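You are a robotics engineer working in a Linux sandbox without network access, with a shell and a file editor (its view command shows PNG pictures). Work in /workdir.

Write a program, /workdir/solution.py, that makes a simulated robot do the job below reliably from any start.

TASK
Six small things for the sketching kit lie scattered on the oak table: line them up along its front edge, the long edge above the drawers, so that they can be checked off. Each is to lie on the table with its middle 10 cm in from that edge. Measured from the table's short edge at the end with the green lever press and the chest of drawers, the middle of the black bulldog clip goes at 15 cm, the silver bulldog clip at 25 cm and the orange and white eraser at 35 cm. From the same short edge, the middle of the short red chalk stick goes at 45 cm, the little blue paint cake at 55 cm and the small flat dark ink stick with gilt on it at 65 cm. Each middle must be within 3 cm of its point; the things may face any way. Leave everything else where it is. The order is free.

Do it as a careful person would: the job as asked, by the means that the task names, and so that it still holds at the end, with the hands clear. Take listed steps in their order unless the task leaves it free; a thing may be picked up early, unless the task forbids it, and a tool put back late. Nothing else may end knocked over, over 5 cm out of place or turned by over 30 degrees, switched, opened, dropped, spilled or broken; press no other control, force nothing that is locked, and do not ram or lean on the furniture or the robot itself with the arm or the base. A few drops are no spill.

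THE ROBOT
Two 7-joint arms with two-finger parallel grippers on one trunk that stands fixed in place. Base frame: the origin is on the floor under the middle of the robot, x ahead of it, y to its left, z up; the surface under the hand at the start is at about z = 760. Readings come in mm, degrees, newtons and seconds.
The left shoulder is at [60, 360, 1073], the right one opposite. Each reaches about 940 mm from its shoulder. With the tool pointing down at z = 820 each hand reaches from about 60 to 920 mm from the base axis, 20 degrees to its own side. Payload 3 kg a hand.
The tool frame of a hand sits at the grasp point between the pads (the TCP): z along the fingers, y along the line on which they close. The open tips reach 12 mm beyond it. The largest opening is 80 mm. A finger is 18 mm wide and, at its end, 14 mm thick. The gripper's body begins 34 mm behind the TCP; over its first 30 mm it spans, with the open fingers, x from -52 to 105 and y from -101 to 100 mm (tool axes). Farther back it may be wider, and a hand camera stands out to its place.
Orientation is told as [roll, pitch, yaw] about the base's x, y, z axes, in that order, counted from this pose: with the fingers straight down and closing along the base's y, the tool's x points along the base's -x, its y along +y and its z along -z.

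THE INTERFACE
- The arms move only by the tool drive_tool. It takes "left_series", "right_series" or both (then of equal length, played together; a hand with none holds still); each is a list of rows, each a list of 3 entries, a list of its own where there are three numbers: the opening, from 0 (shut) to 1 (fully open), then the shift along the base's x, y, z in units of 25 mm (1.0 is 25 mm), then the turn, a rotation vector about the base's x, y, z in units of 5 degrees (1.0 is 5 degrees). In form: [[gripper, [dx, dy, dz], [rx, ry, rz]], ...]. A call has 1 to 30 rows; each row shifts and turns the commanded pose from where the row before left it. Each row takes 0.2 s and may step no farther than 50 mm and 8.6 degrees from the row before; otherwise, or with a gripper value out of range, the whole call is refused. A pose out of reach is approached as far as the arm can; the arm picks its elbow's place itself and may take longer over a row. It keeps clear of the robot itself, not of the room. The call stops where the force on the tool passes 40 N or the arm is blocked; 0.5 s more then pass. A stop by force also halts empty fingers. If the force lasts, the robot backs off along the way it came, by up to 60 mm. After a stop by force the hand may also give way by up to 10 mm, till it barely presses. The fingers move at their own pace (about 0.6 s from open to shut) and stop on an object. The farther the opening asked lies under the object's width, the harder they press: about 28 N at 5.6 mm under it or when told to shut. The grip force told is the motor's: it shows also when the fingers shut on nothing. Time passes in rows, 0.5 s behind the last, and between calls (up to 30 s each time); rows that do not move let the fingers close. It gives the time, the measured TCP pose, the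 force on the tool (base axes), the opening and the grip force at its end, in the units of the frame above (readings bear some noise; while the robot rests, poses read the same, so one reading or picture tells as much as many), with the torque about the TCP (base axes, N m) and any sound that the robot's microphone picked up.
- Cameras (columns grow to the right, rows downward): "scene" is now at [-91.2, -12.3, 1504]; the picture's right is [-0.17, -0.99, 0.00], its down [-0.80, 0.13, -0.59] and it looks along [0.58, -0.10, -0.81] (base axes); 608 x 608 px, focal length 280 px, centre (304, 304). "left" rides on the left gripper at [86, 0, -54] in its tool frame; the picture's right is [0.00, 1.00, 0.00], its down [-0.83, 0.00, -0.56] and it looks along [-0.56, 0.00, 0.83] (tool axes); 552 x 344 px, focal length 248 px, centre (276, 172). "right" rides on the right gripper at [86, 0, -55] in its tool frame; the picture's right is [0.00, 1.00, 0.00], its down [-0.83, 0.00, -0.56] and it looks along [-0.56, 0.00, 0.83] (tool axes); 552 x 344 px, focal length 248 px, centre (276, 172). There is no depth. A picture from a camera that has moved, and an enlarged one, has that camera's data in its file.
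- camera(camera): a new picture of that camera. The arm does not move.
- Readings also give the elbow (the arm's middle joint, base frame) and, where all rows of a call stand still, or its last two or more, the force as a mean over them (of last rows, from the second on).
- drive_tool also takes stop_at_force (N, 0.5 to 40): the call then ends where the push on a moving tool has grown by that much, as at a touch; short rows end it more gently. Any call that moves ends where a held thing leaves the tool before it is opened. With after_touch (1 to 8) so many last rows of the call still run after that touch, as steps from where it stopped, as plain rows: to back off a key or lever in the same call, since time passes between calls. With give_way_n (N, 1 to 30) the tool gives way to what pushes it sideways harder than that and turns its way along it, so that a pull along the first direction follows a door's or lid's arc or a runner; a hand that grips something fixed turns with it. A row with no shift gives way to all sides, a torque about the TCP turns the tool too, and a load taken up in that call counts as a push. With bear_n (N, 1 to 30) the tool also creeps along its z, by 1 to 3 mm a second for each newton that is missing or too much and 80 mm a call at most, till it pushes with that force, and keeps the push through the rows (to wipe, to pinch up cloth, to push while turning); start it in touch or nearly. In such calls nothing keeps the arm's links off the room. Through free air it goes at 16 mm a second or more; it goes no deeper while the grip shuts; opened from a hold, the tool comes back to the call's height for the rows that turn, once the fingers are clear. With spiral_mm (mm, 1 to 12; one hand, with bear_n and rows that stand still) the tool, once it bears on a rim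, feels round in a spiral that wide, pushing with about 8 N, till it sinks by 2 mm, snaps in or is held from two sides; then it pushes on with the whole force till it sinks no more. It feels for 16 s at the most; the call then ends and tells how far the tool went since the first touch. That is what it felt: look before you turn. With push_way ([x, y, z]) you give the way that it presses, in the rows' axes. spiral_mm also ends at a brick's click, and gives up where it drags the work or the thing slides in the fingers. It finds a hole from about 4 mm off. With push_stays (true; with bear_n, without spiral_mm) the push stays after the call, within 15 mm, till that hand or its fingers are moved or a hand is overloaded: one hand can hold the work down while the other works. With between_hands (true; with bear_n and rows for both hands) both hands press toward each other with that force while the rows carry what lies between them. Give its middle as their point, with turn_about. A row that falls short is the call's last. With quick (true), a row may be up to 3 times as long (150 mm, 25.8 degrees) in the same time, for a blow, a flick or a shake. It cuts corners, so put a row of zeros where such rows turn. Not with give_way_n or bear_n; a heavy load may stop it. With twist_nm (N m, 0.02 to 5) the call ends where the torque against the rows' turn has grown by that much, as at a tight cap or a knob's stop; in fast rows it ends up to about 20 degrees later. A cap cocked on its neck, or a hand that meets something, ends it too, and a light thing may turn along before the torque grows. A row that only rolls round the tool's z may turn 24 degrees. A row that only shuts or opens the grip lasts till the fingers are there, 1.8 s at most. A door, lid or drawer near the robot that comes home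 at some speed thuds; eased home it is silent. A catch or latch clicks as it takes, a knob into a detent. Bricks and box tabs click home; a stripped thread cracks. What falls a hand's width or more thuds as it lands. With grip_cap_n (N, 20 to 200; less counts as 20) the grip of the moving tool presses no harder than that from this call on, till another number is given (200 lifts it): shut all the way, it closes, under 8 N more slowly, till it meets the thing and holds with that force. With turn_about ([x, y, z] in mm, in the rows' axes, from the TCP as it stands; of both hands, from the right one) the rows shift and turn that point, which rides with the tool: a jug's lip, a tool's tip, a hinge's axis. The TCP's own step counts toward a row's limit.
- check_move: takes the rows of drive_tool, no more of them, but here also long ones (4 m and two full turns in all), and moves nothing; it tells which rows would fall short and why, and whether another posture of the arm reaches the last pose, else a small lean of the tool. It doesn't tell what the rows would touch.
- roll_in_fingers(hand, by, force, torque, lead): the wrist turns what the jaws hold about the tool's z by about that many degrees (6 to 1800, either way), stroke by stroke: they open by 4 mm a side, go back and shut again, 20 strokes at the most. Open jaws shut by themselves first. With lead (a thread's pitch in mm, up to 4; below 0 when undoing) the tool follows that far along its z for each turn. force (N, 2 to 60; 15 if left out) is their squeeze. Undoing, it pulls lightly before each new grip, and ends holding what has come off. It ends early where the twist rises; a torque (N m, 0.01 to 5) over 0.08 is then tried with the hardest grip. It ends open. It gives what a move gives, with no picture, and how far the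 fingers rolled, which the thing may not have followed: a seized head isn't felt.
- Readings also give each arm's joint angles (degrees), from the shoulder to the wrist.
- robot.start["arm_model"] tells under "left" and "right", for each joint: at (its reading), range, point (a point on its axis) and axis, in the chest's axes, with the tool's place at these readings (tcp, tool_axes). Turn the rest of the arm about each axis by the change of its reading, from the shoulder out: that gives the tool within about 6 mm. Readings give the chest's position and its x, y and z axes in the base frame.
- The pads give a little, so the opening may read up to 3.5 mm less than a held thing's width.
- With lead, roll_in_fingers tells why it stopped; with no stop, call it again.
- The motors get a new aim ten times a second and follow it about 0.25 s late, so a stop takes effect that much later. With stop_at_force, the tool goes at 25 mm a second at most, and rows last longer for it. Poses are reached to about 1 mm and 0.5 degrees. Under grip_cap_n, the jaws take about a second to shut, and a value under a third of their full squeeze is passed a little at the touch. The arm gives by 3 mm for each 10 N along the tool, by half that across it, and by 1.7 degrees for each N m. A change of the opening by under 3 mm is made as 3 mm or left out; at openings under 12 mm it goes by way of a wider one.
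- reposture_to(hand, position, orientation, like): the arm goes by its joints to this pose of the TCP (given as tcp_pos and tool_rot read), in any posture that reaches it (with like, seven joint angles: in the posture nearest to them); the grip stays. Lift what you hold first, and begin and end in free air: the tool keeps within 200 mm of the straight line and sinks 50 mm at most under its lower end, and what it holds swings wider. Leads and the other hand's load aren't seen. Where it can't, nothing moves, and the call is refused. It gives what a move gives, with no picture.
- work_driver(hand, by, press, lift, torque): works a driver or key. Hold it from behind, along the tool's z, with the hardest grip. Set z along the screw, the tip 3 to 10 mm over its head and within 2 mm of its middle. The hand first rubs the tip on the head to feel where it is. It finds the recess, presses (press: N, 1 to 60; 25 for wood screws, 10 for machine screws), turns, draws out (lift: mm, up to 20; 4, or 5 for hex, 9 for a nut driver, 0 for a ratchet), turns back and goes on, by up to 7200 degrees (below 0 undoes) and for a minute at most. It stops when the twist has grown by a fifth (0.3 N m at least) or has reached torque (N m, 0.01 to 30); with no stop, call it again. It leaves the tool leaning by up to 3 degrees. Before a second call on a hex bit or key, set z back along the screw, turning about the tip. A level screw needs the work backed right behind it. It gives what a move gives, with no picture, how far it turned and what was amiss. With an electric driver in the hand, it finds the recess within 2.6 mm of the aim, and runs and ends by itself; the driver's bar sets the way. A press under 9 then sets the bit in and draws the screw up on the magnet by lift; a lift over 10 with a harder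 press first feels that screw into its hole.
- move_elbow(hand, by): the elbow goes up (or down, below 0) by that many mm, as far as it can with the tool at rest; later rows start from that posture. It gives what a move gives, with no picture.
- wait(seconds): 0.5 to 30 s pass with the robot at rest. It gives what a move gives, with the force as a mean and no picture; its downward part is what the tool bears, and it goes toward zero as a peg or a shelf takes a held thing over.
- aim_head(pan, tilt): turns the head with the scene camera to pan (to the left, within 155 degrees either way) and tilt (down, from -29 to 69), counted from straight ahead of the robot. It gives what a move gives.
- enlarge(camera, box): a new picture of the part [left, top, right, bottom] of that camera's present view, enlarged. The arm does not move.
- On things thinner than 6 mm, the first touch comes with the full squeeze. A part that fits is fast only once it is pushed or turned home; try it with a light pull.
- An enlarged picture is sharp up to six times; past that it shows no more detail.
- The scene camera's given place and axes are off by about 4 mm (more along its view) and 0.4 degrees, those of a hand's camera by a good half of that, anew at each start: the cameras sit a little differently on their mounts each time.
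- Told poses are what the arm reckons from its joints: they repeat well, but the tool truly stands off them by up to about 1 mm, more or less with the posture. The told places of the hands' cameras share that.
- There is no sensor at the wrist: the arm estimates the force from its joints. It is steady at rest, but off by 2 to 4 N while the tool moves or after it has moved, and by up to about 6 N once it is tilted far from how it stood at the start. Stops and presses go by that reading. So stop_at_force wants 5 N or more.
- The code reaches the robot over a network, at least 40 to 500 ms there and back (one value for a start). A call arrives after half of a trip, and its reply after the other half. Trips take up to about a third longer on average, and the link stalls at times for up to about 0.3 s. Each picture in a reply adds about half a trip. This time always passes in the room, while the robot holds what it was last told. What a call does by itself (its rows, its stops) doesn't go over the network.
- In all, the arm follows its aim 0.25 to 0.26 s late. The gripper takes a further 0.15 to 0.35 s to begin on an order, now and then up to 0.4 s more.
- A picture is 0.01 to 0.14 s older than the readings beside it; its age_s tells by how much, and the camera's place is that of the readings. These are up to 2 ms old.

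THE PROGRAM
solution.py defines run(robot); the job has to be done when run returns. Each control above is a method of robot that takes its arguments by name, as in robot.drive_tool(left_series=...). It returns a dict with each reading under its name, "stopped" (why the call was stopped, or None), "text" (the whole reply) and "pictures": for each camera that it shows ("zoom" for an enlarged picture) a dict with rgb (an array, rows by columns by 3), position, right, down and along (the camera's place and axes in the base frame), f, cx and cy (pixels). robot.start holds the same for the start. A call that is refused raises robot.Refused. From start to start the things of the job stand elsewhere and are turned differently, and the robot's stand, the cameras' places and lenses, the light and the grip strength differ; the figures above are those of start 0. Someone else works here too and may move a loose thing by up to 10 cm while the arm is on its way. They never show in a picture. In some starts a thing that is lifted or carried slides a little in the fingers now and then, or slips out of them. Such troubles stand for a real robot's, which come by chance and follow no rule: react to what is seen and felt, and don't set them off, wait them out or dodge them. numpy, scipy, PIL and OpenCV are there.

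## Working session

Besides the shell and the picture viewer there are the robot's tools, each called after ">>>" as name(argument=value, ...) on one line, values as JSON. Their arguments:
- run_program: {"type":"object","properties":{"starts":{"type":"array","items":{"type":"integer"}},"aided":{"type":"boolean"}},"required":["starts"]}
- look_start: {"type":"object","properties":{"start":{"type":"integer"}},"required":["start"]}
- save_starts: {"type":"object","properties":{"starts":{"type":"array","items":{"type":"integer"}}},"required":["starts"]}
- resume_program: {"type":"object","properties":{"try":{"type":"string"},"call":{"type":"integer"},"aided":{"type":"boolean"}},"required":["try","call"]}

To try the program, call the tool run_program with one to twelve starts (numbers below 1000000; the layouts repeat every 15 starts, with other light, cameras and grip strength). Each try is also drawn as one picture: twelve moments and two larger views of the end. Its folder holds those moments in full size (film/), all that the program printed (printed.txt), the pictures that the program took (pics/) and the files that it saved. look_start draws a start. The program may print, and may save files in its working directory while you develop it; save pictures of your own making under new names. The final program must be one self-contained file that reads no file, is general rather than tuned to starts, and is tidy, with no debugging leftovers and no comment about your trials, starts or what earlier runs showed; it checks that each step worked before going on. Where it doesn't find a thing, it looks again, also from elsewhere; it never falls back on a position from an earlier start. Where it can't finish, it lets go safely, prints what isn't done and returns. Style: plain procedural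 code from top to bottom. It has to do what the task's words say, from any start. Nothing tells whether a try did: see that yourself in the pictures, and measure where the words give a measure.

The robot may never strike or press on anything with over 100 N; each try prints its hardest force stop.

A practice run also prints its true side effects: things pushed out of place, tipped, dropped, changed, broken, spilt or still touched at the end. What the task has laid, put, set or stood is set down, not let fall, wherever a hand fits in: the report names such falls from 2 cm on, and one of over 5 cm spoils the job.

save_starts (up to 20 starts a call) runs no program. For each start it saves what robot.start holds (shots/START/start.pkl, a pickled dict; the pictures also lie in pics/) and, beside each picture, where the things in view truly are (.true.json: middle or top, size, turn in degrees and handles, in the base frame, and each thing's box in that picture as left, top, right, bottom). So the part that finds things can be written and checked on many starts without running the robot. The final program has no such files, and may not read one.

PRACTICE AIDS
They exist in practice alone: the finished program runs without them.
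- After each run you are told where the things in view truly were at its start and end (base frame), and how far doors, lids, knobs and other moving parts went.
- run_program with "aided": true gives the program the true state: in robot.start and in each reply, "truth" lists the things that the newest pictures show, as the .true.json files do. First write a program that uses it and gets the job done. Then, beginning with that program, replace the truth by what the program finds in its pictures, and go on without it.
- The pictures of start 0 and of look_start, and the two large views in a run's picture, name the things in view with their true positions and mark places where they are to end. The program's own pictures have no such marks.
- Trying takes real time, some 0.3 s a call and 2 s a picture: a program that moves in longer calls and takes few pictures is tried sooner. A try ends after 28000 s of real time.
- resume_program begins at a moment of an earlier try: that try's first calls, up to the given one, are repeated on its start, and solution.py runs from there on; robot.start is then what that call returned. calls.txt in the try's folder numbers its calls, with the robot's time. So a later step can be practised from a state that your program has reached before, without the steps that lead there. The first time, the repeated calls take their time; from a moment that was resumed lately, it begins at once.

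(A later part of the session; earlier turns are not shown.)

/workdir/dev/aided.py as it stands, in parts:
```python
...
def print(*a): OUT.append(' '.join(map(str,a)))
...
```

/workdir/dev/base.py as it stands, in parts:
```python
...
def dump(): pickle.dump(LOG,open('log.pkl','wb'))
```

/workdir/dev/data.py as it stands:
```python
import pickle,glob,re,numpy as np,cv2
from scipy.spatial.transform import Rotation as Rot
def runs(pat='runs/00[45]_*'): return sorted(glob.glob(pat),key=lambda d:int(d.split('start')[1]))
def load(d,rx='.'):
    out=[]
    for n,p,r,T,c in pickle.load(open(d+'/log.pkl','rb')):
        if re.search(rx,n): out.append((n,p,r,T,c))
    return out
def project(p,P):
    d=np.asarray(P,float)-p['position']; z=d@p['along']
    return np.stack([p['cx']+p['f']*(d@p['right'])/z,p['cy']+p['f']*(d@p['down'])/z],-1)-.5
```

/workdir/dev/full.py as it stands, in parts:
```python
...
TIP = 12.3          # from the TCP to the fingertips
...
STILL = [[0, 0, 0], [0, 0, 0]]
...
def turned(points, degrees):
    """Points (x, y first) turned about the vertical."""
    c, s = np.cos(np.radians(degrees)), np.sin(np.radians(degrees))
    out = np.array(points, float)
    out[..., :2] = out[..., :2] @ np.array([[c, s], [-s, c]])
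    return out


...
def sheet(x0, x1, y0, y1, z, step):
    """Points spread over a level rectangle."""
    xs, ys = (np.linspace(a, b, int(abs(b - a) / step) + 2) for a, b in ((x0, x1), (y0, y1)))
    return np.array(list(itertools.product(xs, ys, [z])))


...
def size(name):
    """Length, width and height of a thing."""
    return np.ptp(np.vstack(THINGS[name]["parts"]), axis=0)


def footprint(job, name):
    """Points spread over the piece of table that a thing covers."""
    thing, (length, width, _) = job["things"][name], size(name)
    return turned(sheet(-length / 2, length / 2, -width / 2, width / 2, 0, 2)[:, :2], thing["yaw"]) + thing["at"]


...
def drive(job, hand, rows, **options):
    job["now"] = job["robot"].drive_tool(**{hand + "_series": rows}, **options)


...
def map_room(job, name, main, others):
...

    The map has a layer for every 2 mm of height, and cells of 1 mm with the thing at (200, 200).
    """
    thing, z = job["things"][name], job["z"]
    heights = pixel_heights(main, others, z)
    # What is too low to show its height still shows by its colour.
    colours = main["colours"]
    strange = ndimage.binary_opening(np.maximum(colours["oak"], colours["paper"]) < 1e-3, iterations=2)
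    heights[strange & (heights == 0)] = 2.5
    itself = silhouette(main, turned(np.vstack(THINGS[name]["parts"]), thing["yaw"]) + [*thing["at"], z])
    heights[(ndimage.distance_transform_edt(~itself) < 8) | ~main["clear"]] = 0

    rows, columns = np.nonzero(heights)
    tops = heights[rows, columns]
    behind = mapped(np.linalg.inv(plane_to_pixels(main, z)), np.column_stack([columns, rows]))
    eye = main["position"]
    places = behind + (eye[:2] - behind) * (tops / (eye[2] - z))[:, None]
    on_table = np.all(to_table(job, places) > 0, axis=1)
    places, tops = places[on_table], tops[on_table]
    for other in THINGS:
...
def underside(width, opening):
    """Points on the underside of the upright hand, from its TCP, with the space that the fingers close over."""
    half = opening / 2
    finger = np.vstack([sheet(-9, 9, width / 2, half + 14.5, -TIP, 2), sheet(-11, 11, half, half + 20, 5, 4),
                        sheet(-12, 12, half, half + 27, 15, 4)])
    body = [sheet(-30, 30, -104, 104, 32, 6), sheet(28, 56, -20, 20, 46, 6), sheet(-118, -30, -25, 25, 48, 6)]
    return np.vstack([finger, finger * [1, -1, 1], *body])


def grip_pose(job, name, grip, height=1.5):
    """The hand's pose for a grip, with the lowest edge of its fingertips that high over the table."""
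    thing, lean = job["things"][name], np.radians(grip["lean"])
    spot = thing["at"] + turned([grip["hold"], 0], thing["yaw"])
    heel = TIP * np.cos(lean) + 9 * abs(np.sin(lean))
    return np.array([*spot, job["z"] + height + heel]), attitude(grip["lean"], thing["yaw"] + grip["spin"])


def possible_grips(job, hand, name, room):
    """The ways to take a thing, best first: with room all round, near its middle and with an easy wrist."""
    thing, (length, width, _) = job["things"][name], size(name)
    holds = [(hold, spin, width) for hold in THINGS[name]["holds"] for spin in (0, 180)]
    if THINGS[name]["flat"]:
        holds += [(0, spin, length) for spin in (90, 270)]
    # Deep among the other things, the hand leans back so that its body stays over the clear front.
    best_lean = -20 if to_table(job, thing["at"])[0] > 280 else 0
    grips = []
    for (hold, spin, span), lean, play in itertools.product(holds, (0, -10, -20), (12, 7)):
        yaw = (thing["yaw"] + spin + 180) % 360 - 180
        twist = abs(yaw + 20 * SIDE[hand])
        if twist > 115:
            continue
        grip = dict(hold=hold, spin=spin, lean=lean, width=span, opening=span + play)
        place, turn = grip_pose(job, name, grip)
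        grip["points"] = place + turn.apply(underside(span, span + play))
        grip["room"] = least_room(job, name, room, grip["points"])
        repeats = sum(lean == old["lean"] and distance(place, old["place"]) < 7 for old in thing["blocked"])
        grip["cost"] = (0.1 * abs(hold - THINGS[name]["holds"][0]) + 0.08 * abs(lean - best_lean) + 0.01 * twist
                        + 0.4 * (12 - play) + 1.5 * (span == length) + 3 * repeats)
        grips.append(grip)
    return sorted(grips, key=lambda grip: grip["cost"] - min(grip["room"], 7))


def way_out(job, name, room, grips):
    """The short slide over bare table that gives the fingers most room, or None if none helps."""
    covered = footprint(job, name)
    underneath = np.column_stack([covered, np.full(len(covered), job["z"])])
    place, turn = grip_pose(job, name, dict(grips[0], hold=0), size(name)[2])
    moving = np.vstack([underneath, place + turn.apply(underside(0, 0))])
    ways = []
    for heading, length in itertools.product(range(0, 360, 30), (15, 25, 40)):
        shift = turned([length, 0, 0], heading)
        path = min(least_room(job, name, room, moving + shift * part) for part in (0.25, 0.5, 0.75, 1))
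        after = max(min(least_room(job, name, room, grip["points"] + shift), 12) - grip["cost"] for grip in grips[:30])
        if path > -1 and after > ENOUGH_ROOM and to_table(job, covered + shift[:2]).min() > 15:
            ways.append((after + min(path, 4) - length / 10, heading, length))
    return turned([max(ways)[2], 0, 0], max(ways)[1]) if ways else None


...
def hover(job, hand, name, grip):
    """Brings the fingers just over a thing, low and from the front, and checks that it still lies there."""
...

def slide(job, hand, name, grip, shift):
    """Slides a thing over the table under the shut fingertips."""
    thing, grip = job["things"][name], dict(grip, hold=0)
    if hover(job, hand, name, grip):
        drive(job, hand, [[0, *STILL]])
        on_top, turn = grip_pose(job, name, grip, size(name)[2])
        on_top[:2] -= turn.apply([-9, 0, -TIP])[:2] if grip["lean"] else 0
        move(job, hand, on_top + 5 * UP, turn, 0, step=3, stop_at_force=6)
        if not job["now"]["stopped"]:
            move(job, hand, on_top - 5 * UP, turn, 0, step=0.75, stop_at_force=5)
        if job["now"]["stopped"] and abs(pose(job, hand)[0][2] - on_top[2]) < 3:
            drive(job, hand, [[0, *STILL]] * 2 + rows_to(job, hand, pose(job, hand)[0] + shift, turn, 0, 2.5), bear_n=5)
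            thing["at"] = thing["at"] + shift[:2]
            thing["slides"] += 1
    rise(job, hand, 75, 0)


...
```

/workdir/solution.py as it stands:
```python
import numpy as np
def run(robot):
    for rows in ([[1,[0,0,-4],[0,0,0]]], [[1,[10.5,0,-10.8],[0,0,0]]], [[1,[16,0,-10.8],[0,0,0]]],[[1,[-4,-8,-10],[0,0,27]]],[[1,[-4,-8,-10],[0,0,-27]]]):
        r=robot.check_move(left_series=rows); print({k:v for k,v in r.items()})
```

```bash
    """A free spot behind the row, near a thing's own point."""
    spots = [to_base(job, INWARD + 90, along) for along in range(100, 800, 25)]
    return min(spots, key=lambda spot: (len(blockers(job, name, spot)), distance(spot, goal(job, name))))


def put_down(job, hand, name, grip):
    """Carries a thing to its point, or to a waiting spot if that is taken, and sets it down."""
    thing = job["things"][name]
    place, turn = grip_pose(job, name, grip)
    level = attitude(grip["lean"], job["yaw"])
    to_middle = (level * turn.inv()).apply([*(thing["at"] - place[:2]), 0])[:2]
    spots = [waiting_spot(job, name)]
    if not blockers(job, name, goal(job, name)):
        spots.insert(0, goal(job, name))
    for spot in spots:
        down = np.array([*(spot - to_middle), place[2]])
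        if holding(job, hand, grip):
            move(job, hand, np.array([*pose(job, hand)[0][:2], down[2] + LIFT]), pose(job, hand)[1], 0, step=10)
        if holding(job, hand, grip):
            move(job, hand, down + LIFT * UP, level, 0, step=25)
        if holding(job, hand, grip):
            move(job, hand, np.array([*pose(job, hand)[0][:2], down[2]]), pose(job, hand)[1], 0, step=2, stop_at_force=6)
        if not holding(job, hand, grip) or pose(job, hand)[0][2] < down[2] + 4:
            break
    thing["at"] = pose(job, hand)[0][:2] + to_middle
    let_go(job, hand, grip["opening"])
    job["held"] = None


def in_place(job, name):
    thing = job["things"][name]
    return not thing["lost"] and distance(thing["at"], goal(job, name)) < CLOSE_ENOUGH


def work_on(job, name, last):
    """One try to bring a thing to its point. What comes of it is noted from a fresh look."""
    thing = job["things"][name]
    thing["tries"] += 1
    if thing["lost"] and not search(job, name):
        return
    expected = thing["at"]
    hand = choose_hand(job, (expected[1] + goal(job, name)[1]) / 2)
    main, seen = look_down(job, hand, expected)
    thing["lost"] = name not in seen
    if thing["lost"] or in_place(job, name) or distance(thing["at"], expected) > 40:
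        return

    middle, others = pose(job, hand)[0][:2], []
    for shift in ((0, 40), (-40, 0)):
        move_over(job, hand, middle + shift, LOOK_HEIGHT)
        others.append(look(job, hand))
    room = map_room(job, name, main, others)
    grips = possible_grips(job, hand, name, room)
    grips = list(itertools.dropwhile(lambda grip: not in_reach(job, hand, *grip_pose(job, name, grip)), grips))
    if not grips:
        return

    cramped = grips[0]["room"] < ENOUGH_ROOM
    if cramped and thing["tries"] == 1 and not last:
        return
    shift = None
    if (cramped or len(thing["blocked"]) > 1) and THINGS[name]["flat"] and thing["slides"] < 2:
        shift = way_out(job, name, room, grips)
    if shift is not None:
        slide(job, hand, name, grips[0], shift)
    elif pick_up(job, hand, name, grips[0]):
        put_down(job, hand, name, grips[0])
        thing["lost"] = name not in look_down(job, hand, thing["at"])[1]


def urgency(job, name, waiting):
    """Sort key: first what is tried least and has a free point, then what is in the way of others."""
    thing = job["things"][name]
    in_the_way = any(name in blockers(job, other, goal(job, other)) for other in waiting)
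    return thing["tries"] + 2 * bool(blockers(job, name, goal(job, name))), not thing["lost"], not in_the_way


def line_up(job):
    """Works until a last look at the row finds nothing left that can be done."""
    def still_to_do():
        return [name for name in THINGS if not in_place(job, name) and job["things"][name]["tries"] < MOST_TRIES]

    check_row(job)
    while still_to_do():
        waiting = still_to_do()
        work_on(job, min(waiting, key=lambda name: urgency(job, name, waiting)), len(waiting) == 1)
        if not still_to_do():
            check_row(job)


def finish(job):
    """Sets down what a hand may still hold, and takes both hands away."""
    hand = job["held"]
    if hand:
        place, turn = pose(job, hand)
        move(job, hand, np.array([*place[:2], job["z"] + TIP + 2]), turn, 0, step=2, stop_at_force=6)
        let_go(job, hand, min(job["now"][hand + "_opening"] + 12, OPEN))
    for hand in SIDE:
        park(job, hand)


def run(robot):
    things = {name: dict(at=None, yaw=0.0, lost=True, sure=THINGS[name]["sure"], tries=0, slides=0, blocked=[])
              for name in THINGS}
    job = dict(robot=robot, now=robot.start, z=ROUGH_TABLE_Z, aside=dict.fromkeys(SIDE, 0.0), held=None, things=things)
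    try:
        for hand in SIDE:
            park(job, hand)
            centre_camera(job, hand)
        if find_table(job):
            survey(job)
            feel_table(job)
            line_up(job)
        else:
            print("The table's corner was not found.")
    except robot.Refused as refusal:
        print("The robot refused a call:", refusal)
    finish(job)
    undone = [name for name in THINGS if not in_place(job, name)]
    print("Not lined up: " + ", ".join(undone) + "." if undone else "All six things are lined up.")
E
cat > dev/t_plan.py <<'E'
import sys,time; sys.path.insert(0,'dev')
from data import runs,load,re,np,cv2
import full as F
NAME=dict(zip(['black','silver','eraser','chalk','cake','ink'],F.THINGS))
def mkjob(c,T):
    return dict(z=760.,corner=c-[6,0],yaw=0.,aside=dict(left=0.,right=0.),things={NAME[k]:dict(at=T[k][0][:2].copy(),yaw=T[k][1],lost=False,sure=F.THINGS[NAME[k]]['sure'],blocked=[],slides=0,tries=0) for k in NAME})
def draw(job,name,room,grip,shift):
    H=(room<0).sum(0)*2.-3; im=cv2.applyColorMap((np.sqrt(np.clip(H,0,100))*25).astype(np.uint8),cv2.COLORMAP_TURBO)*(room[0]<0)[...,None]
    im=cv2.resize(im,None,fx=2,fy=2,interpolation=cv2.INTER_NEAREST); at=job['things'][name]['at']
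    f=lambda q:tuple(((q[:2]-at+200.5)*2)[::-1].astype(int).tolist())
    for q in F.footprint(job,name): cv2.circle(im,f(q),1,(0,255,255),-1)
    for q in grip['points']: cv2.circle(im,f(q),1 if q[2]<772 else 0,(255,255,255),-1)
    if shift is not None: cv2.arrowedLine(im,f(at),f(at+shift[:2]),(0,0,255),2)
    return im[228:572,170:630][::-1,::-1]
if __name__=='__main__':
  ims=[]
  for d in runs():
    s=d.split('start')[1]
    ks=[k for k in NAME if f'{s}:{k}' in sys.argv[1:] or k in sys.argv[1:] or 'all' in sys.argv[1:]]
    if not ks: continue
    LL=load(d)
    for k in ks:
        L=[e for e in LL if re.search(r'^\d_'+k+r'_st\d',e[0])]; L=[e for e in L if e[0][0]==L[0][0][0]]; L=[L[-1],L[0],L[-2]]
        job=mkjob(L[0][4],L[0][3]); V=[]; name=NAME[k]
        for n,p,r,T,c in L:
            h=min(('left','right'),key=lambda h:np.linalg.norm(p['position']-r[h+'_tcp_pos'])); job['now']=r; V.append(F.prepare(job,h,p))
        t=time.time(); ok=[F.spot_thing(job,V[0],n,job['things'][n]['at'],110) for n in F.THINGS if F.distance(job['things'][n]['at'],job['things'][name]['at'])<190]
        room=F.map_room(job,name,V[0],V[1:]); G=F.possible_grips(job,h,name,room); g=G[0]
        sh=F.way_out(job,name,room,G) if g['room']<F.ENOUGH_ROOM else None
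        print(s,k,''.join('+-'[not x] for x in ok),{a:round(float(b),1) for a,b in g.items() if a!='points'},'yaw',round((job['things'][name]['yaw']+g['spin']+180)%360-180),sh if sh is None else sh.round(),round(time.time()-t,1),flush=True)
        ims.append(np.hstack([V[0]['rgb'][::-1,::-1,::-1],draw(job,name,room,g,sh)]))
  ims+=[ims[0]*0]*(len(ims)%2)
  cv2.imwrite('view/t.png',np.vstack([np.hstack(ims[i:i+2]) for i in range(0,len(ims),2)]))
E
python3 dev/t_plan.py 0:ink 1:ink 2:ink 6:ink 7:ink 12:ink 1:eraser 6:silver 6:eraser 0:chalk
```

```text
0 chalk ++ {'hold': 0.0, 'spin': 90.0, 'lean': 0.0, 'width': 62.0, 'opening': 74.0, 'room': 19.8, 'cost': 1.7} yaw -2 None 2.4
0 ink + {'hold': 16.0, 'spin': 180.0, 'lean': -20.0, 'width': 11.0, 'opening': 23.0, 'room': -1.0, 'cost': 1.8} yaw 0 None 2.2
1 eraser +++ {'hold': 0.0, 'spin': 90.0, 'lean': 0.0, 'width': 62.0, 'opening': 74.0, 'room': 11.0, 'cost': 1.7} yaw 0 None 2.7
1 ink + {'hold': 16.0, 'spin': 180.0, 'lean': -20.0, 'width': 11.0, 'opening': 23.0, 'room': 8.0, 'cost': 1.8} yaw -2 None 1.5
2 ink + {'hold': 6.0, 'spin': 180.0, 'lean': -20.0, 'width': 11.0, 'opening': 23.0, 'room': -9.6, 'cost': 0.8} yaw 0 [ -0. -25.   0.] 1.7
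6 silver ++ {'hold': -8.0, 'spin': 0.0, 'lean': 0.0, 'width': 32.0, 'opening': 44.0, 'room': 29.4, 'cost': 0.1} yaw 33 None 2.3
6 eraser +++ {'hold': 0.0, 'spin': 0.0, 'lean': 0.0, 'width': 22.0, 'opening': 34.0, 'room': 11.0, 'cost': 0.7} yaw -90 None 2.5
6 ink + {'hold': -16.0, 'spin': 180.0, 'lean': -20.0, 'width': 11.0, 'opening': 23.0, 'room': -3.0, 'cost': 1.8} yaw 0 [ -0. -25.   0.] 2.2
7 ink + {'hold': 16.0, 'spin': 180.0, 'lean': -20.0, 'width': 11.0, 'opening': 18.0, 'room': 5.0, 'cost': 3.8} yaw 0 None 1.5
12 ink + {'hold': -11.0, 'spin': 180.0, 'lean': -20.0, 'width': 11.0, 'opening': 23.0, 'room': 2.0, 'cost': 1.3} yaw 0 None 1.7
```

View /workdir/view/t.png

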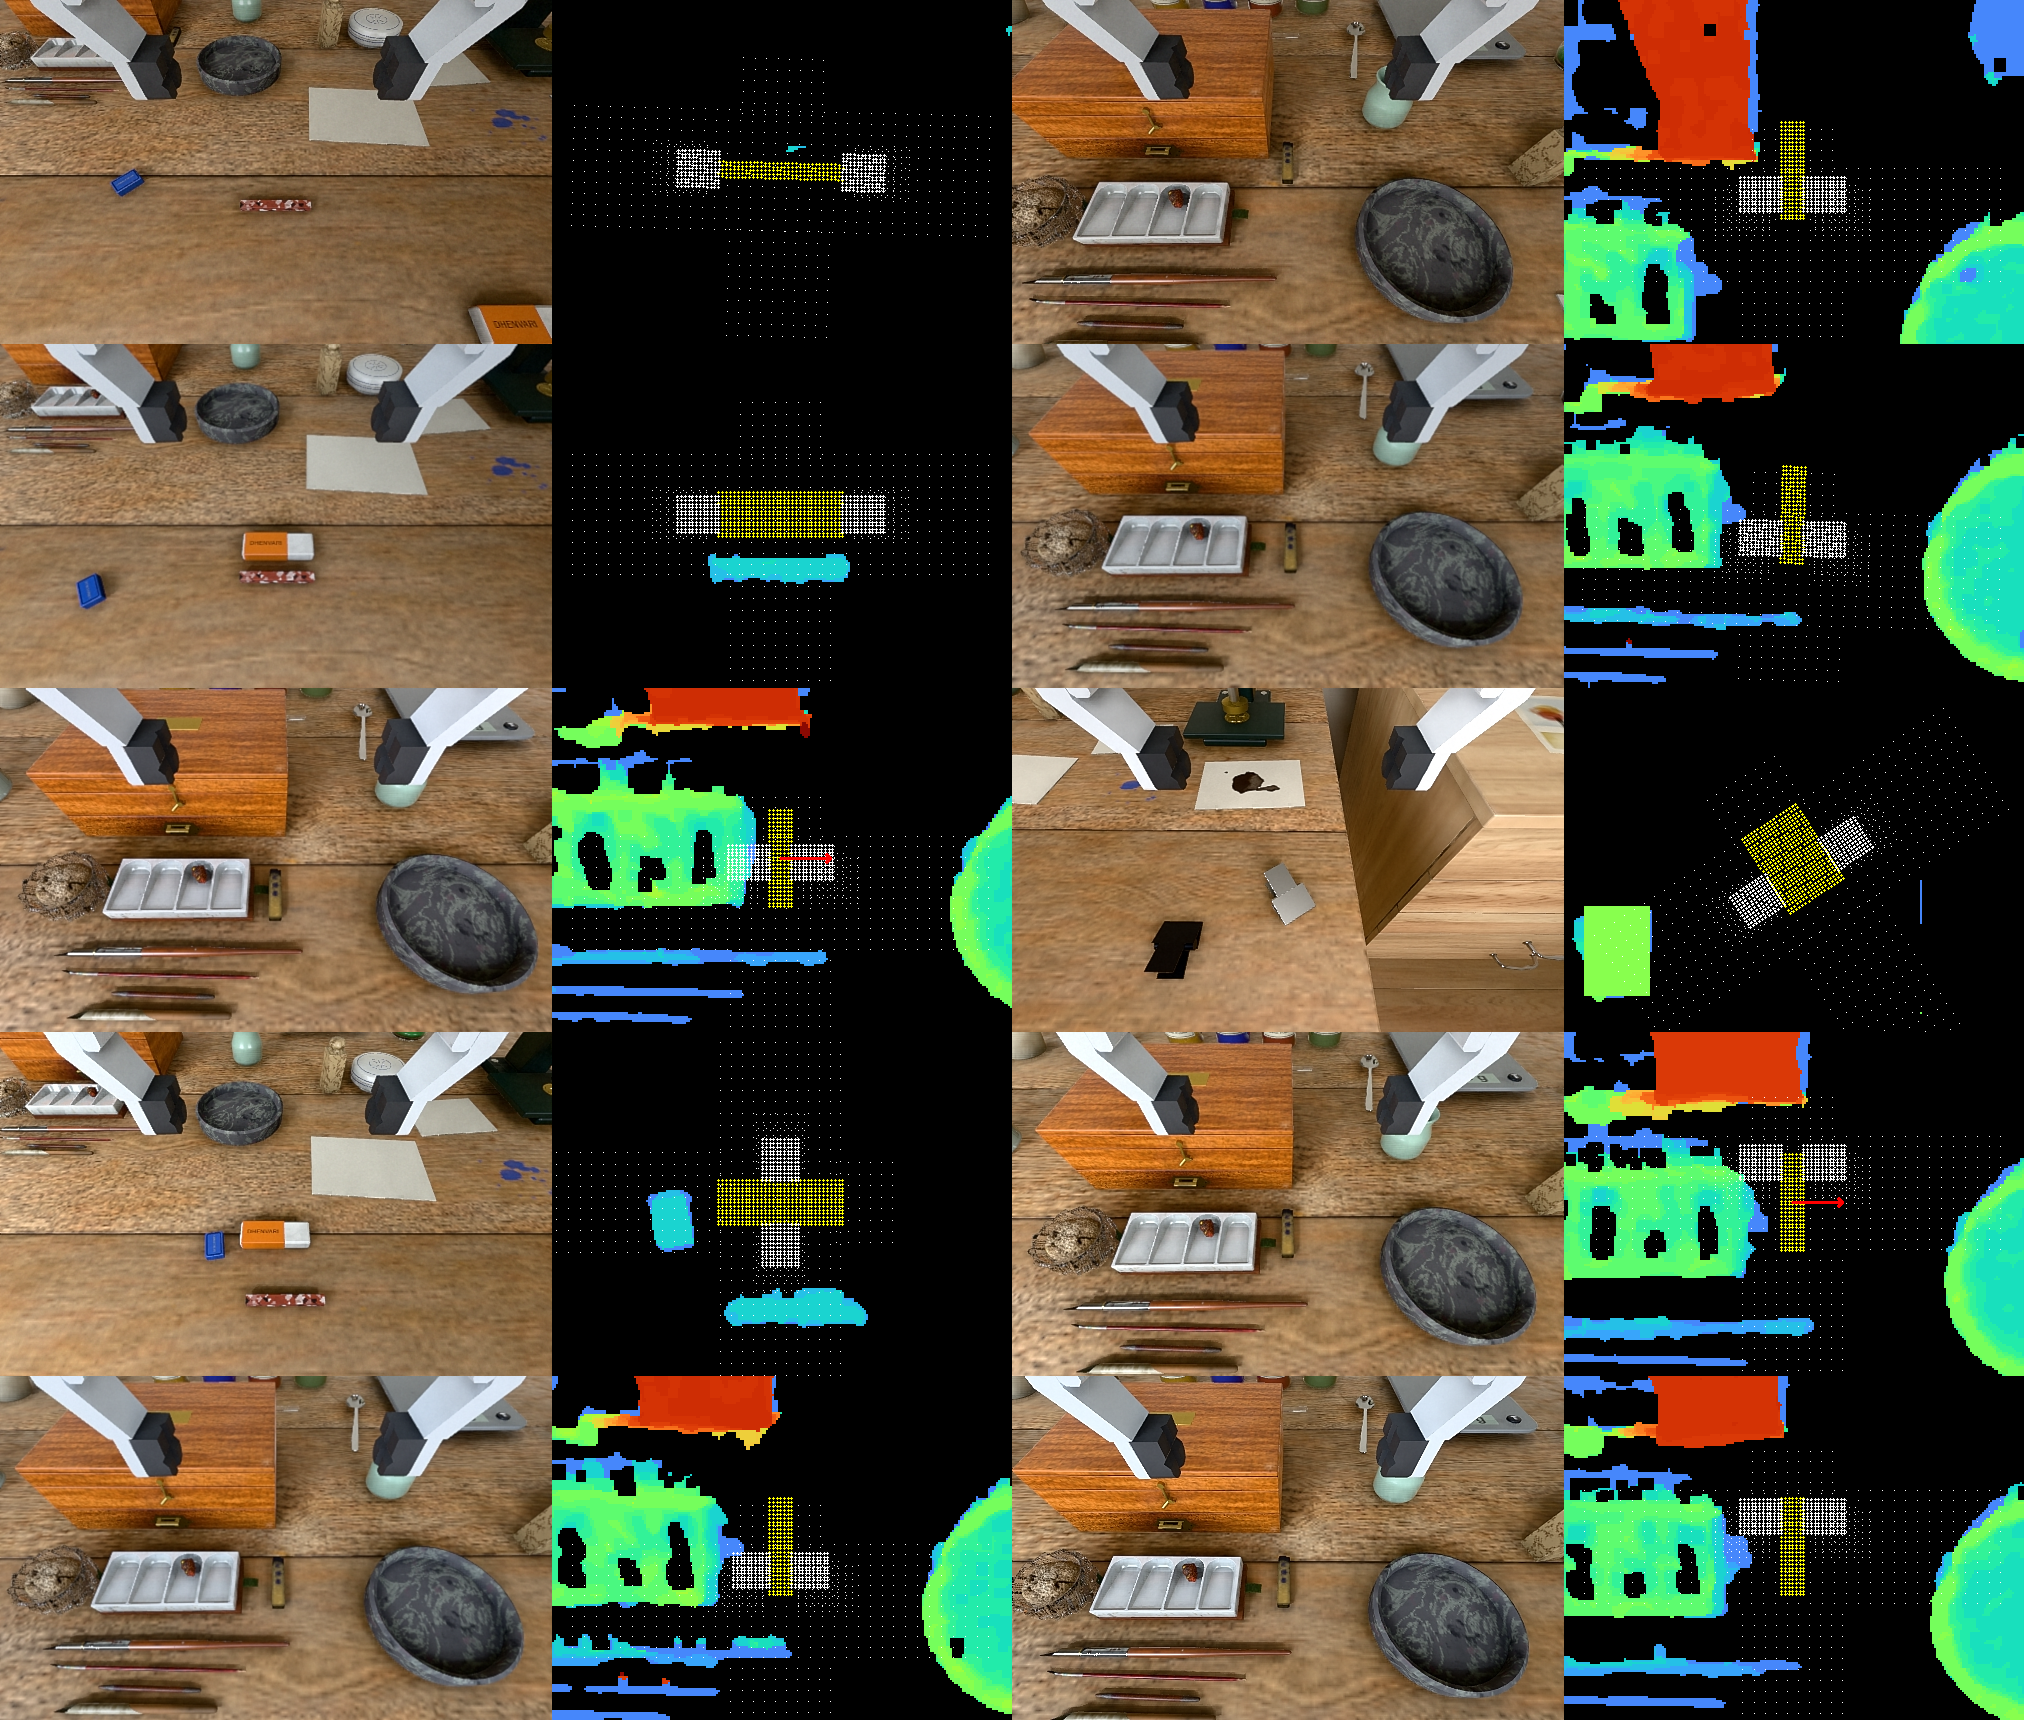

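```bash
cd /workdir && python3 - <<'E'
s=open('dev/full.py').read()
def rep(a,b):
    global s
    assert s.count(a)==1,(s.count(a),a); s=s.replace(a,b)
rep('''    heights[strange & (heights == 0)] = 2.5
''','''    heights[strange & (heights == 0)] = 2.5
    patches, _ = ndimage.label(heights)
    heights[np.bincount(patches.ravel())[patches] < 70] = 0
''')
rep("sheet(-30, 30, -104, 104, 32, 6)","sheet(-27, 27, -103, 103, 34, 6)")
rep("(0, -10, -20), (12, 7)","(0, -10, -20, -25), (12, 7)")
rep('''def way_out(job, name, room, grips):
    """The short slide over bare table that gives the fingers most room, or None if none helps."""
    covered = footprint(job, name)
    underneath = np.column_stack([covered, np.full(len(covered), job["z"])])
    place, turn = grip_pose(job, name, dict(grips[0], hold=0), size(name)[2])
    moving = np.vstack([underneath, place + turn.apply(underside(0, 0))])
    ways = []
    for heading, length in itertools.product(range(0, 360, 30), (15, 25, 40)):
        shift = turned([length, 0, 0], heading)
        path =''','''def way_out(job, name, room, grips):
    """The short slide over bare table that gives the fingers most room, or None if none helps."""
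    covered, shut_hand = footprint(job, name), underside(0, 0)
    underneath = np.column_stack([covered, np.full(len(covered), job["z"])])
    ways = []
    for heading, length in itertools.product(range(0, 360, 30), (15, 25, 40)):
        # The fingertips bear on the leading end, so that the thing trails behind them.
        hold = 0.3 * size(name)[0] * np.cos(np.radians(heading - job["things"][name]["yaw"]))
        shift = turned([length, 0, 0], heading)
        way = dict(grips[0], hold=hold, shift=shift)
        place, turn = grip_pose(job, name, way, size(name)[2])
        moving = np.vstack([underneath, place + turn.apply(shut_hand)])
        path =''')
rep("for part in (0.25, 0.5, 0.75, 1))","for part in np.linspace(0, 1, 5))")
rep('''            ways.append((after + min(path, 4) - length / 10, heading, length))
    return turned([max(ways)[2], 0, 0], max(ways)[1]) if ways else None
''','''            ways.append(dict(way, gain=after + min(path, 4) - length / 10))
    return max(ways, key=lambda way: way["gain"], default=None)
''')
rep('''def slide(job, hand, name, grip, shift):
    """Slides a thing over the table under the shut fingertips."""
    thing, grip = job["things"][name], dict(grip, hold=0)
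    if hover(job, hand, name, grip):
        drive(job, hand, [[0, *STILL]])
        on_top, turn = grip_pose(job, name, grip, size(name)[2])
        on_top[:2] -= turn.apply([-9, 0, -TIP])[:2] if grip["lean"] else 0
''','''def slide(job, hand, name, way):
    """Slides a thing over the table under the shut fingertips."""
    thing, shift = job["things"][name], way["shift"]
    if hover(job, hand, name, way):
        drive(job, hand, [[0, *STILL]])
        on_top, turn = grip_pose(job, name, way, size(name)[2])
        if way["lean"]:
            on_top[:2] -= turn.apply([-9, 0, -TIP])[:2]
''')
rep('''    shift = None
    if (cramped''','''    way = None
    if (cramped''')
rep('''        shift = way_out(job, name, room, grips)
    if shift is not None:
        slide(job, hand, name, grips[0], shift)''','''        way = way_out(job, name, room, grips)
    if way:
        slide(job, hand, name, way)''')
open('dev/full.py','w').write(s)
t=open('dev/t_plan.py').read()
t=t.replace("if g['room']<F.ENOUGH_ROOM else None\n","if g['room']<F.ENOUGH_ROOM else None; sh=sh and sh['shift']\n")
open('dev/t_plan.py','w').write(t)
E
python3 dev/t_plan.py all | sed "s/[{}']//g; s/opening/op/; s/width/w/" | awk '$2=="ink" || $3 ~ /-/ || $0 !~ /lean: 0.0/ || $0 ~ /w: 62|w: 24/ || $0 ~ /room: [-0-6]\./'
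cat > dev/trace.py <<'E'


# ======== tracing (development only)
import pickle as _pickle, builtins as _b, time as _time
_OUT=[]; _PICS=[]; _D=[0]
def _fmt(x):
    if isinstance(x,dict):
        if 'robot' in x or 'rgb' in x: return ''
        return '{'+' '.join(f'{k}={_fmt(v)}' for k,v in x.items() if k!='points')+'}'
    if isinstance(x,np.ndarray): return str(x.round(1).tolist()) if x.size<5 else ''
    if isinstance(x,Rotation): return str(x.as_euler('xyz',degrees=True).round().tolist())
    if isinstance(x,(list,tuple)): return '['+' '.join(_fmt(v) for v in x[:3])+']'
    if isinstance(x,(float,np.floating)): return '%.2f'%x
    return str(x)
def _wrap(n,enter=False):
    f=globals()[n]
    def g(*a,**k):
        line='  '*_D[0]+n+' '+' '.join(_fmt(x) for x in a)+' '+(_fmt(k) if k else '')
        if enter: _OUT.append(line)
        _D[0]+=1
        try: r=f(*a,**k)
        finally: _D[0]-=1
        if n in('move','let_go') or n=='drive':
            now=a[0]['now']; h=a[1]
            if n=='drive' and _D[0] and not k.get('bear_n') and not k.get('grip_cap_n'): return r
            _OUT.append((line if n!='drive' else '  '*_D[0]+'drive '+_fmt(k))+f" -> {r} at {now[h+'_tcp_pos']} F {now[h+'_wrist_force']} op {now[h+'_opening']} t {now['t']} {(now['stopped'] or '')[:90]}")
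        elif n=='prepare':
            _PICS.append((a[1],{k:v for k,v in r.items()},{k:v for k,v in a[0]['now'].items() if k not in('pictures','truth','text')},{k:_pickle.loads(_pickle.dumps(v)) for k,v in a[0].items() if k not in('robot','now')})); _OUT.append('  '*_D[0]+f'pic {len(_PICS)-1} {a[1]}')
        else: _OUT.append((line if not enter else '  '*_D[0]+'/'+n)+' -> '+_fmt(r))
        return r
    globals()[n]=g
for _n in 'move drive prepare table_corner sightings possible_grips way_out in_reach'.split(): _wrap(_n)
for _n in 'work_on search check_row hover slide pick_up put_down feel_table'.split(): _wrap(_n,True)
_run=run; _finish=finish
def finish(job):
    _finish(job)
    _b.print('z %.1f'%job['z'],'corner',_fmt(job.get('corner')),_fmt(job.get('yaw')),_fmt(job['aside']),'tries',[t['tries'] for t in job['things'].values()],'slides',[t['slides'] for t in job['things'].values()],'blocked',[len(t['blocked']) for t in job['things'].values()])
def run(robot):
    try: _run(robot)
    finally:
        open('out.txt','w').write('\n'.join(_OUT)+'\n'); _pickle.dump(_PICS,open('pics.pkl','wb'))
E
cat dev/full.py dev/trace.py > solution.py
```

```text
0 silver -+ hold: -8.0, spin: 180.0, lean: 0.0, w: 32.0, op: 44.0, room: 30.0, cost: 0.3 yaw 47 None 1.7
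0 eraser +++ hold: 0.0, spin: 90.0, lean: 0.0, w: 62.0, op: 74.0, room: 14.0, cost: 1.7 yaw 0 None 1.9
0 chalk ++ hold: 0.0, spin: 90.0, lean: 0.0, w: 62.0, op: 74.0, room: 19.8, cost: 1.7 yaw -2 None 1.8
0 ink + hold: 11.0, spin: 180.0, lean: -20.0, w: 11.0, op: 23.0, room: -1.0, cost: 1.3 yaw 0 None 1.9
1 eraser +++ hold: 0.0, spin: 90.0, lean: 0.0, w: 62.0, op: 74.0, room: 11.0, cost: 1.7 yaw 0 None 2.6
1 ink + hold: 16.0, spin: 180.0, lean: -20.0, w: 11.0, op: 23.0, room: 8.0, cost: 1.8 yaw -2 None 1.7
2 silver -+ hold: -8.0, spin: 180.0, lean: 0.0, w: 32.0, op: 44.0, room: 30.0, cost: 0.3 yaw -10 None 2.2
2 eraser +-+ hold: -8.0, spin: 0.0, lean: 0.0, w: 22.0, op: 34.0, room: 9.0, cost: 1.5 yaw -90 None 2.2
2 chalk ++ hold: -16.0, spin: 180.0, lean: -20.0, w: 7.5, op: 19.5, room: 8.0, cost: 4.3 yaw 88 None 1.8
2 ink + hold: 6.0, spin: 180.0, lean: -20.0, w: 11.0, op: 23.0, room: -9.6, cost: 0.8 yaw 0 [ -0. -25.   0.] 1.7
3 eraser +-+ hold: 0.0, spin: 90.0, lean: 0.0, w: 62.0, op: 74.0, room: 10.6, cost: 1.7 yaw 0 None 2.6
3 chalk --+ hold: 0.0, spin: 0.0, lean: 0.0, w: 7.5, op: 19.5, room: 30.0, cost: 0.7 yaw -90 None 1.7
3 cake -+ hold: 0.0, spin: 180.0, lean: 0.0, w: 16.0, op: 28.0, room: 30.0, cost: 0.8 yaw 58 None 1.7
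3 ink + hold: 0.0, spin: 180.0, lean: -20.0, w: 11.0, op: 23.0, room: 10.2, cost: 0.2 yaw 0 None 1.4
4 silver -+ hold: -8.0, spin: 180.0, lean: 0.0, w: 32.0, op: 44.0, room: 19.0, cost: 0.5 yaw -32 None 1.8
4 eraser +++ hold: 0.0, spin: 90.0, lean: 0.0, w: 62.0, op: 74.0, room: 18.0, cost: 1.7 yaw 0 None 1.9
4 cake -+ hold: 0.0, spin: 0.0, lean: 0.0, w: 16.0, op: 28.0, room: 30.0, cost: 0.1 yaw -6 None 2.0
4 ink + hold: 16.0, spin: 180.0, lean: -20.0, w: 11.0, op: 23.0, room: 2.2, cost: 1.8 yaw 2 None 1.8
5 chalk -++ hold: 0.0, spin: 180.0, lean: 0.0, w: 7.5, op: 19.5, room: 22.6, cost: 0.7 yaw 90 None 2.9
5 ink + hold: 0.0, spin: 180.0, lean: -20.0, w: 11.0, op: 23.0, room: 10.2, cost: 0.2 yaw 0 None 1.8
6 cake -+ hold: 0.0, spin: 180.0, lean: 0.0, w: 16.0, op: 28.0, room: 30.0, cost: 0.3 yaw 8 None 1.6
6 ink + hold: -16.0, spin: 180.0, lean: -20.0, w: 11.0, op: 23.0, room: -3.0, cost: 1.8 yaw 0 [ -0. -25.   0.] 1.6
7 silver -+ hold: -8.0, spin: 0.0, lean: 0.0, w: 32.0, op: 44.0, room: 30.0, cost: 0.0 yaw 17 None 1.6
7 chalk +++ hold: 0.0, spin: 90.0, lean: 0.0, w: 62.0, op: 74.0, room: 1.0, cost: 1.7 yaw 2 [ -0. -15.   0.] 2.4
7 ink + hold: 16.0, spin: 180.0, lean: -20.0, w: 11.0, op: 18.0, room: 5.0, cost: 3.8 yaw 0 None 1.7
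8 silver ++ hold: -8.0, spin: 0.0, lean: 0.0, w: 32.0, op: 44.0, room: 1.0, cost: 0.2 yaw 2 [-22.  12.   0.] 2.2
8 chalk --+ hold: 0.0, spin: 180.0, lean: 0.0, w: 7.5, op: 19.5, room: 30.0, cost: 0.7 yaw 92 None 2.0
8 cake -+ hold: 0.0, spin: 0.0, lean: 0.0, w: 16.0, op: 28.0, room: 30.0, cost: 0.6 yaw -76 None 1.7
8 ink + hold: 6.0, spin: 180.0, lean: -20.0, w: 11.0, op: 23.0, room: 9.0, cost: 0.8 yaw 0 None 1.7
9 eraser +-+ hold: 0.0, spin: 90.0, lean: 0.0, w: 62.0, op: 74.0, room: 17.6, cost: 1.7 yaw 0 None 1.7
9 chalk ++ hold: 0.0, spin: 90.0, lean: 0.0, w: 62.0, op: 74.0, room: 18.8, cost: 1.7 yaw -2 None 1.7
9 ink + hold: 0.0, spin: 180.0, lean: -20.0, w: 11.0, op: 23.0, room: 21.8, cost: 0.2 yaw 0 None 1.5
10 silver -+ hold: -8.0, spin: 180.0, lean: 0.0, w: 32.0, op: 44.0, room: 30.0, cost: 0.1 yaw 26 None 2.3
10 eraser ++++ hold: 0.0, spin: 90.0, lean: 0.0, w: 62.0, op: 74.0, room: 14.6, cost: 1.7 yaw 0 None 2.6
10 ink + hold: 0.0, spin: 270.0, lean: -20.0, w: 48.0, op: 60.0, room: 6.4, cost: 2.6 yaw 90 None 1.7
11 silver -+ hold: -8.0, spin: 0.0, lean: 0.0, w: 32.0, op: 44.0, room: 30.0, cost: 0.7 yaw 87 None 1.9
11 chalk +++ hold: 0.0, spin: 90.0, lean: 0.0, w: 62.0, op: 74.0, room: 18.6, cost: 1.7 yaw 0 None 1.8
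11 cake ++ hold: 0.0, spin: 90.0, lean: 0.0, w: 24.0, op: 36.0, room: 10.6, cost: 1.7 yaw -2 None 1.5
11 ink + hold: 0.0, spin: 180.0, lean: -20.0, w: 11.0, op: 23.0, room: 30.0, cost: 0.2 yaw 0 None 1.8
12 silver ++ hold: -8.0, spin: 180.0, lean: 0.0, w: 32.0, op: 44.0, room: 1.4, cost: 0.0 yaw 23 [40.  0.  0.] 2.0
12 ink + hold: -16.0, spin: 180.0, lean: -25.0, w: 11.0, op: 23.0, room: 5.8, cost: 2.2 yaw 0 None 1.4
```

```bash
cd /workdir && python3 dev/t_plan.py 0:ink 0:chalk 2:chalk 7:chalk 8:silver 9:chalk 10:ink 11:chalk 11:cake 12:silver >/dev/null
```

```text
(no output)
```

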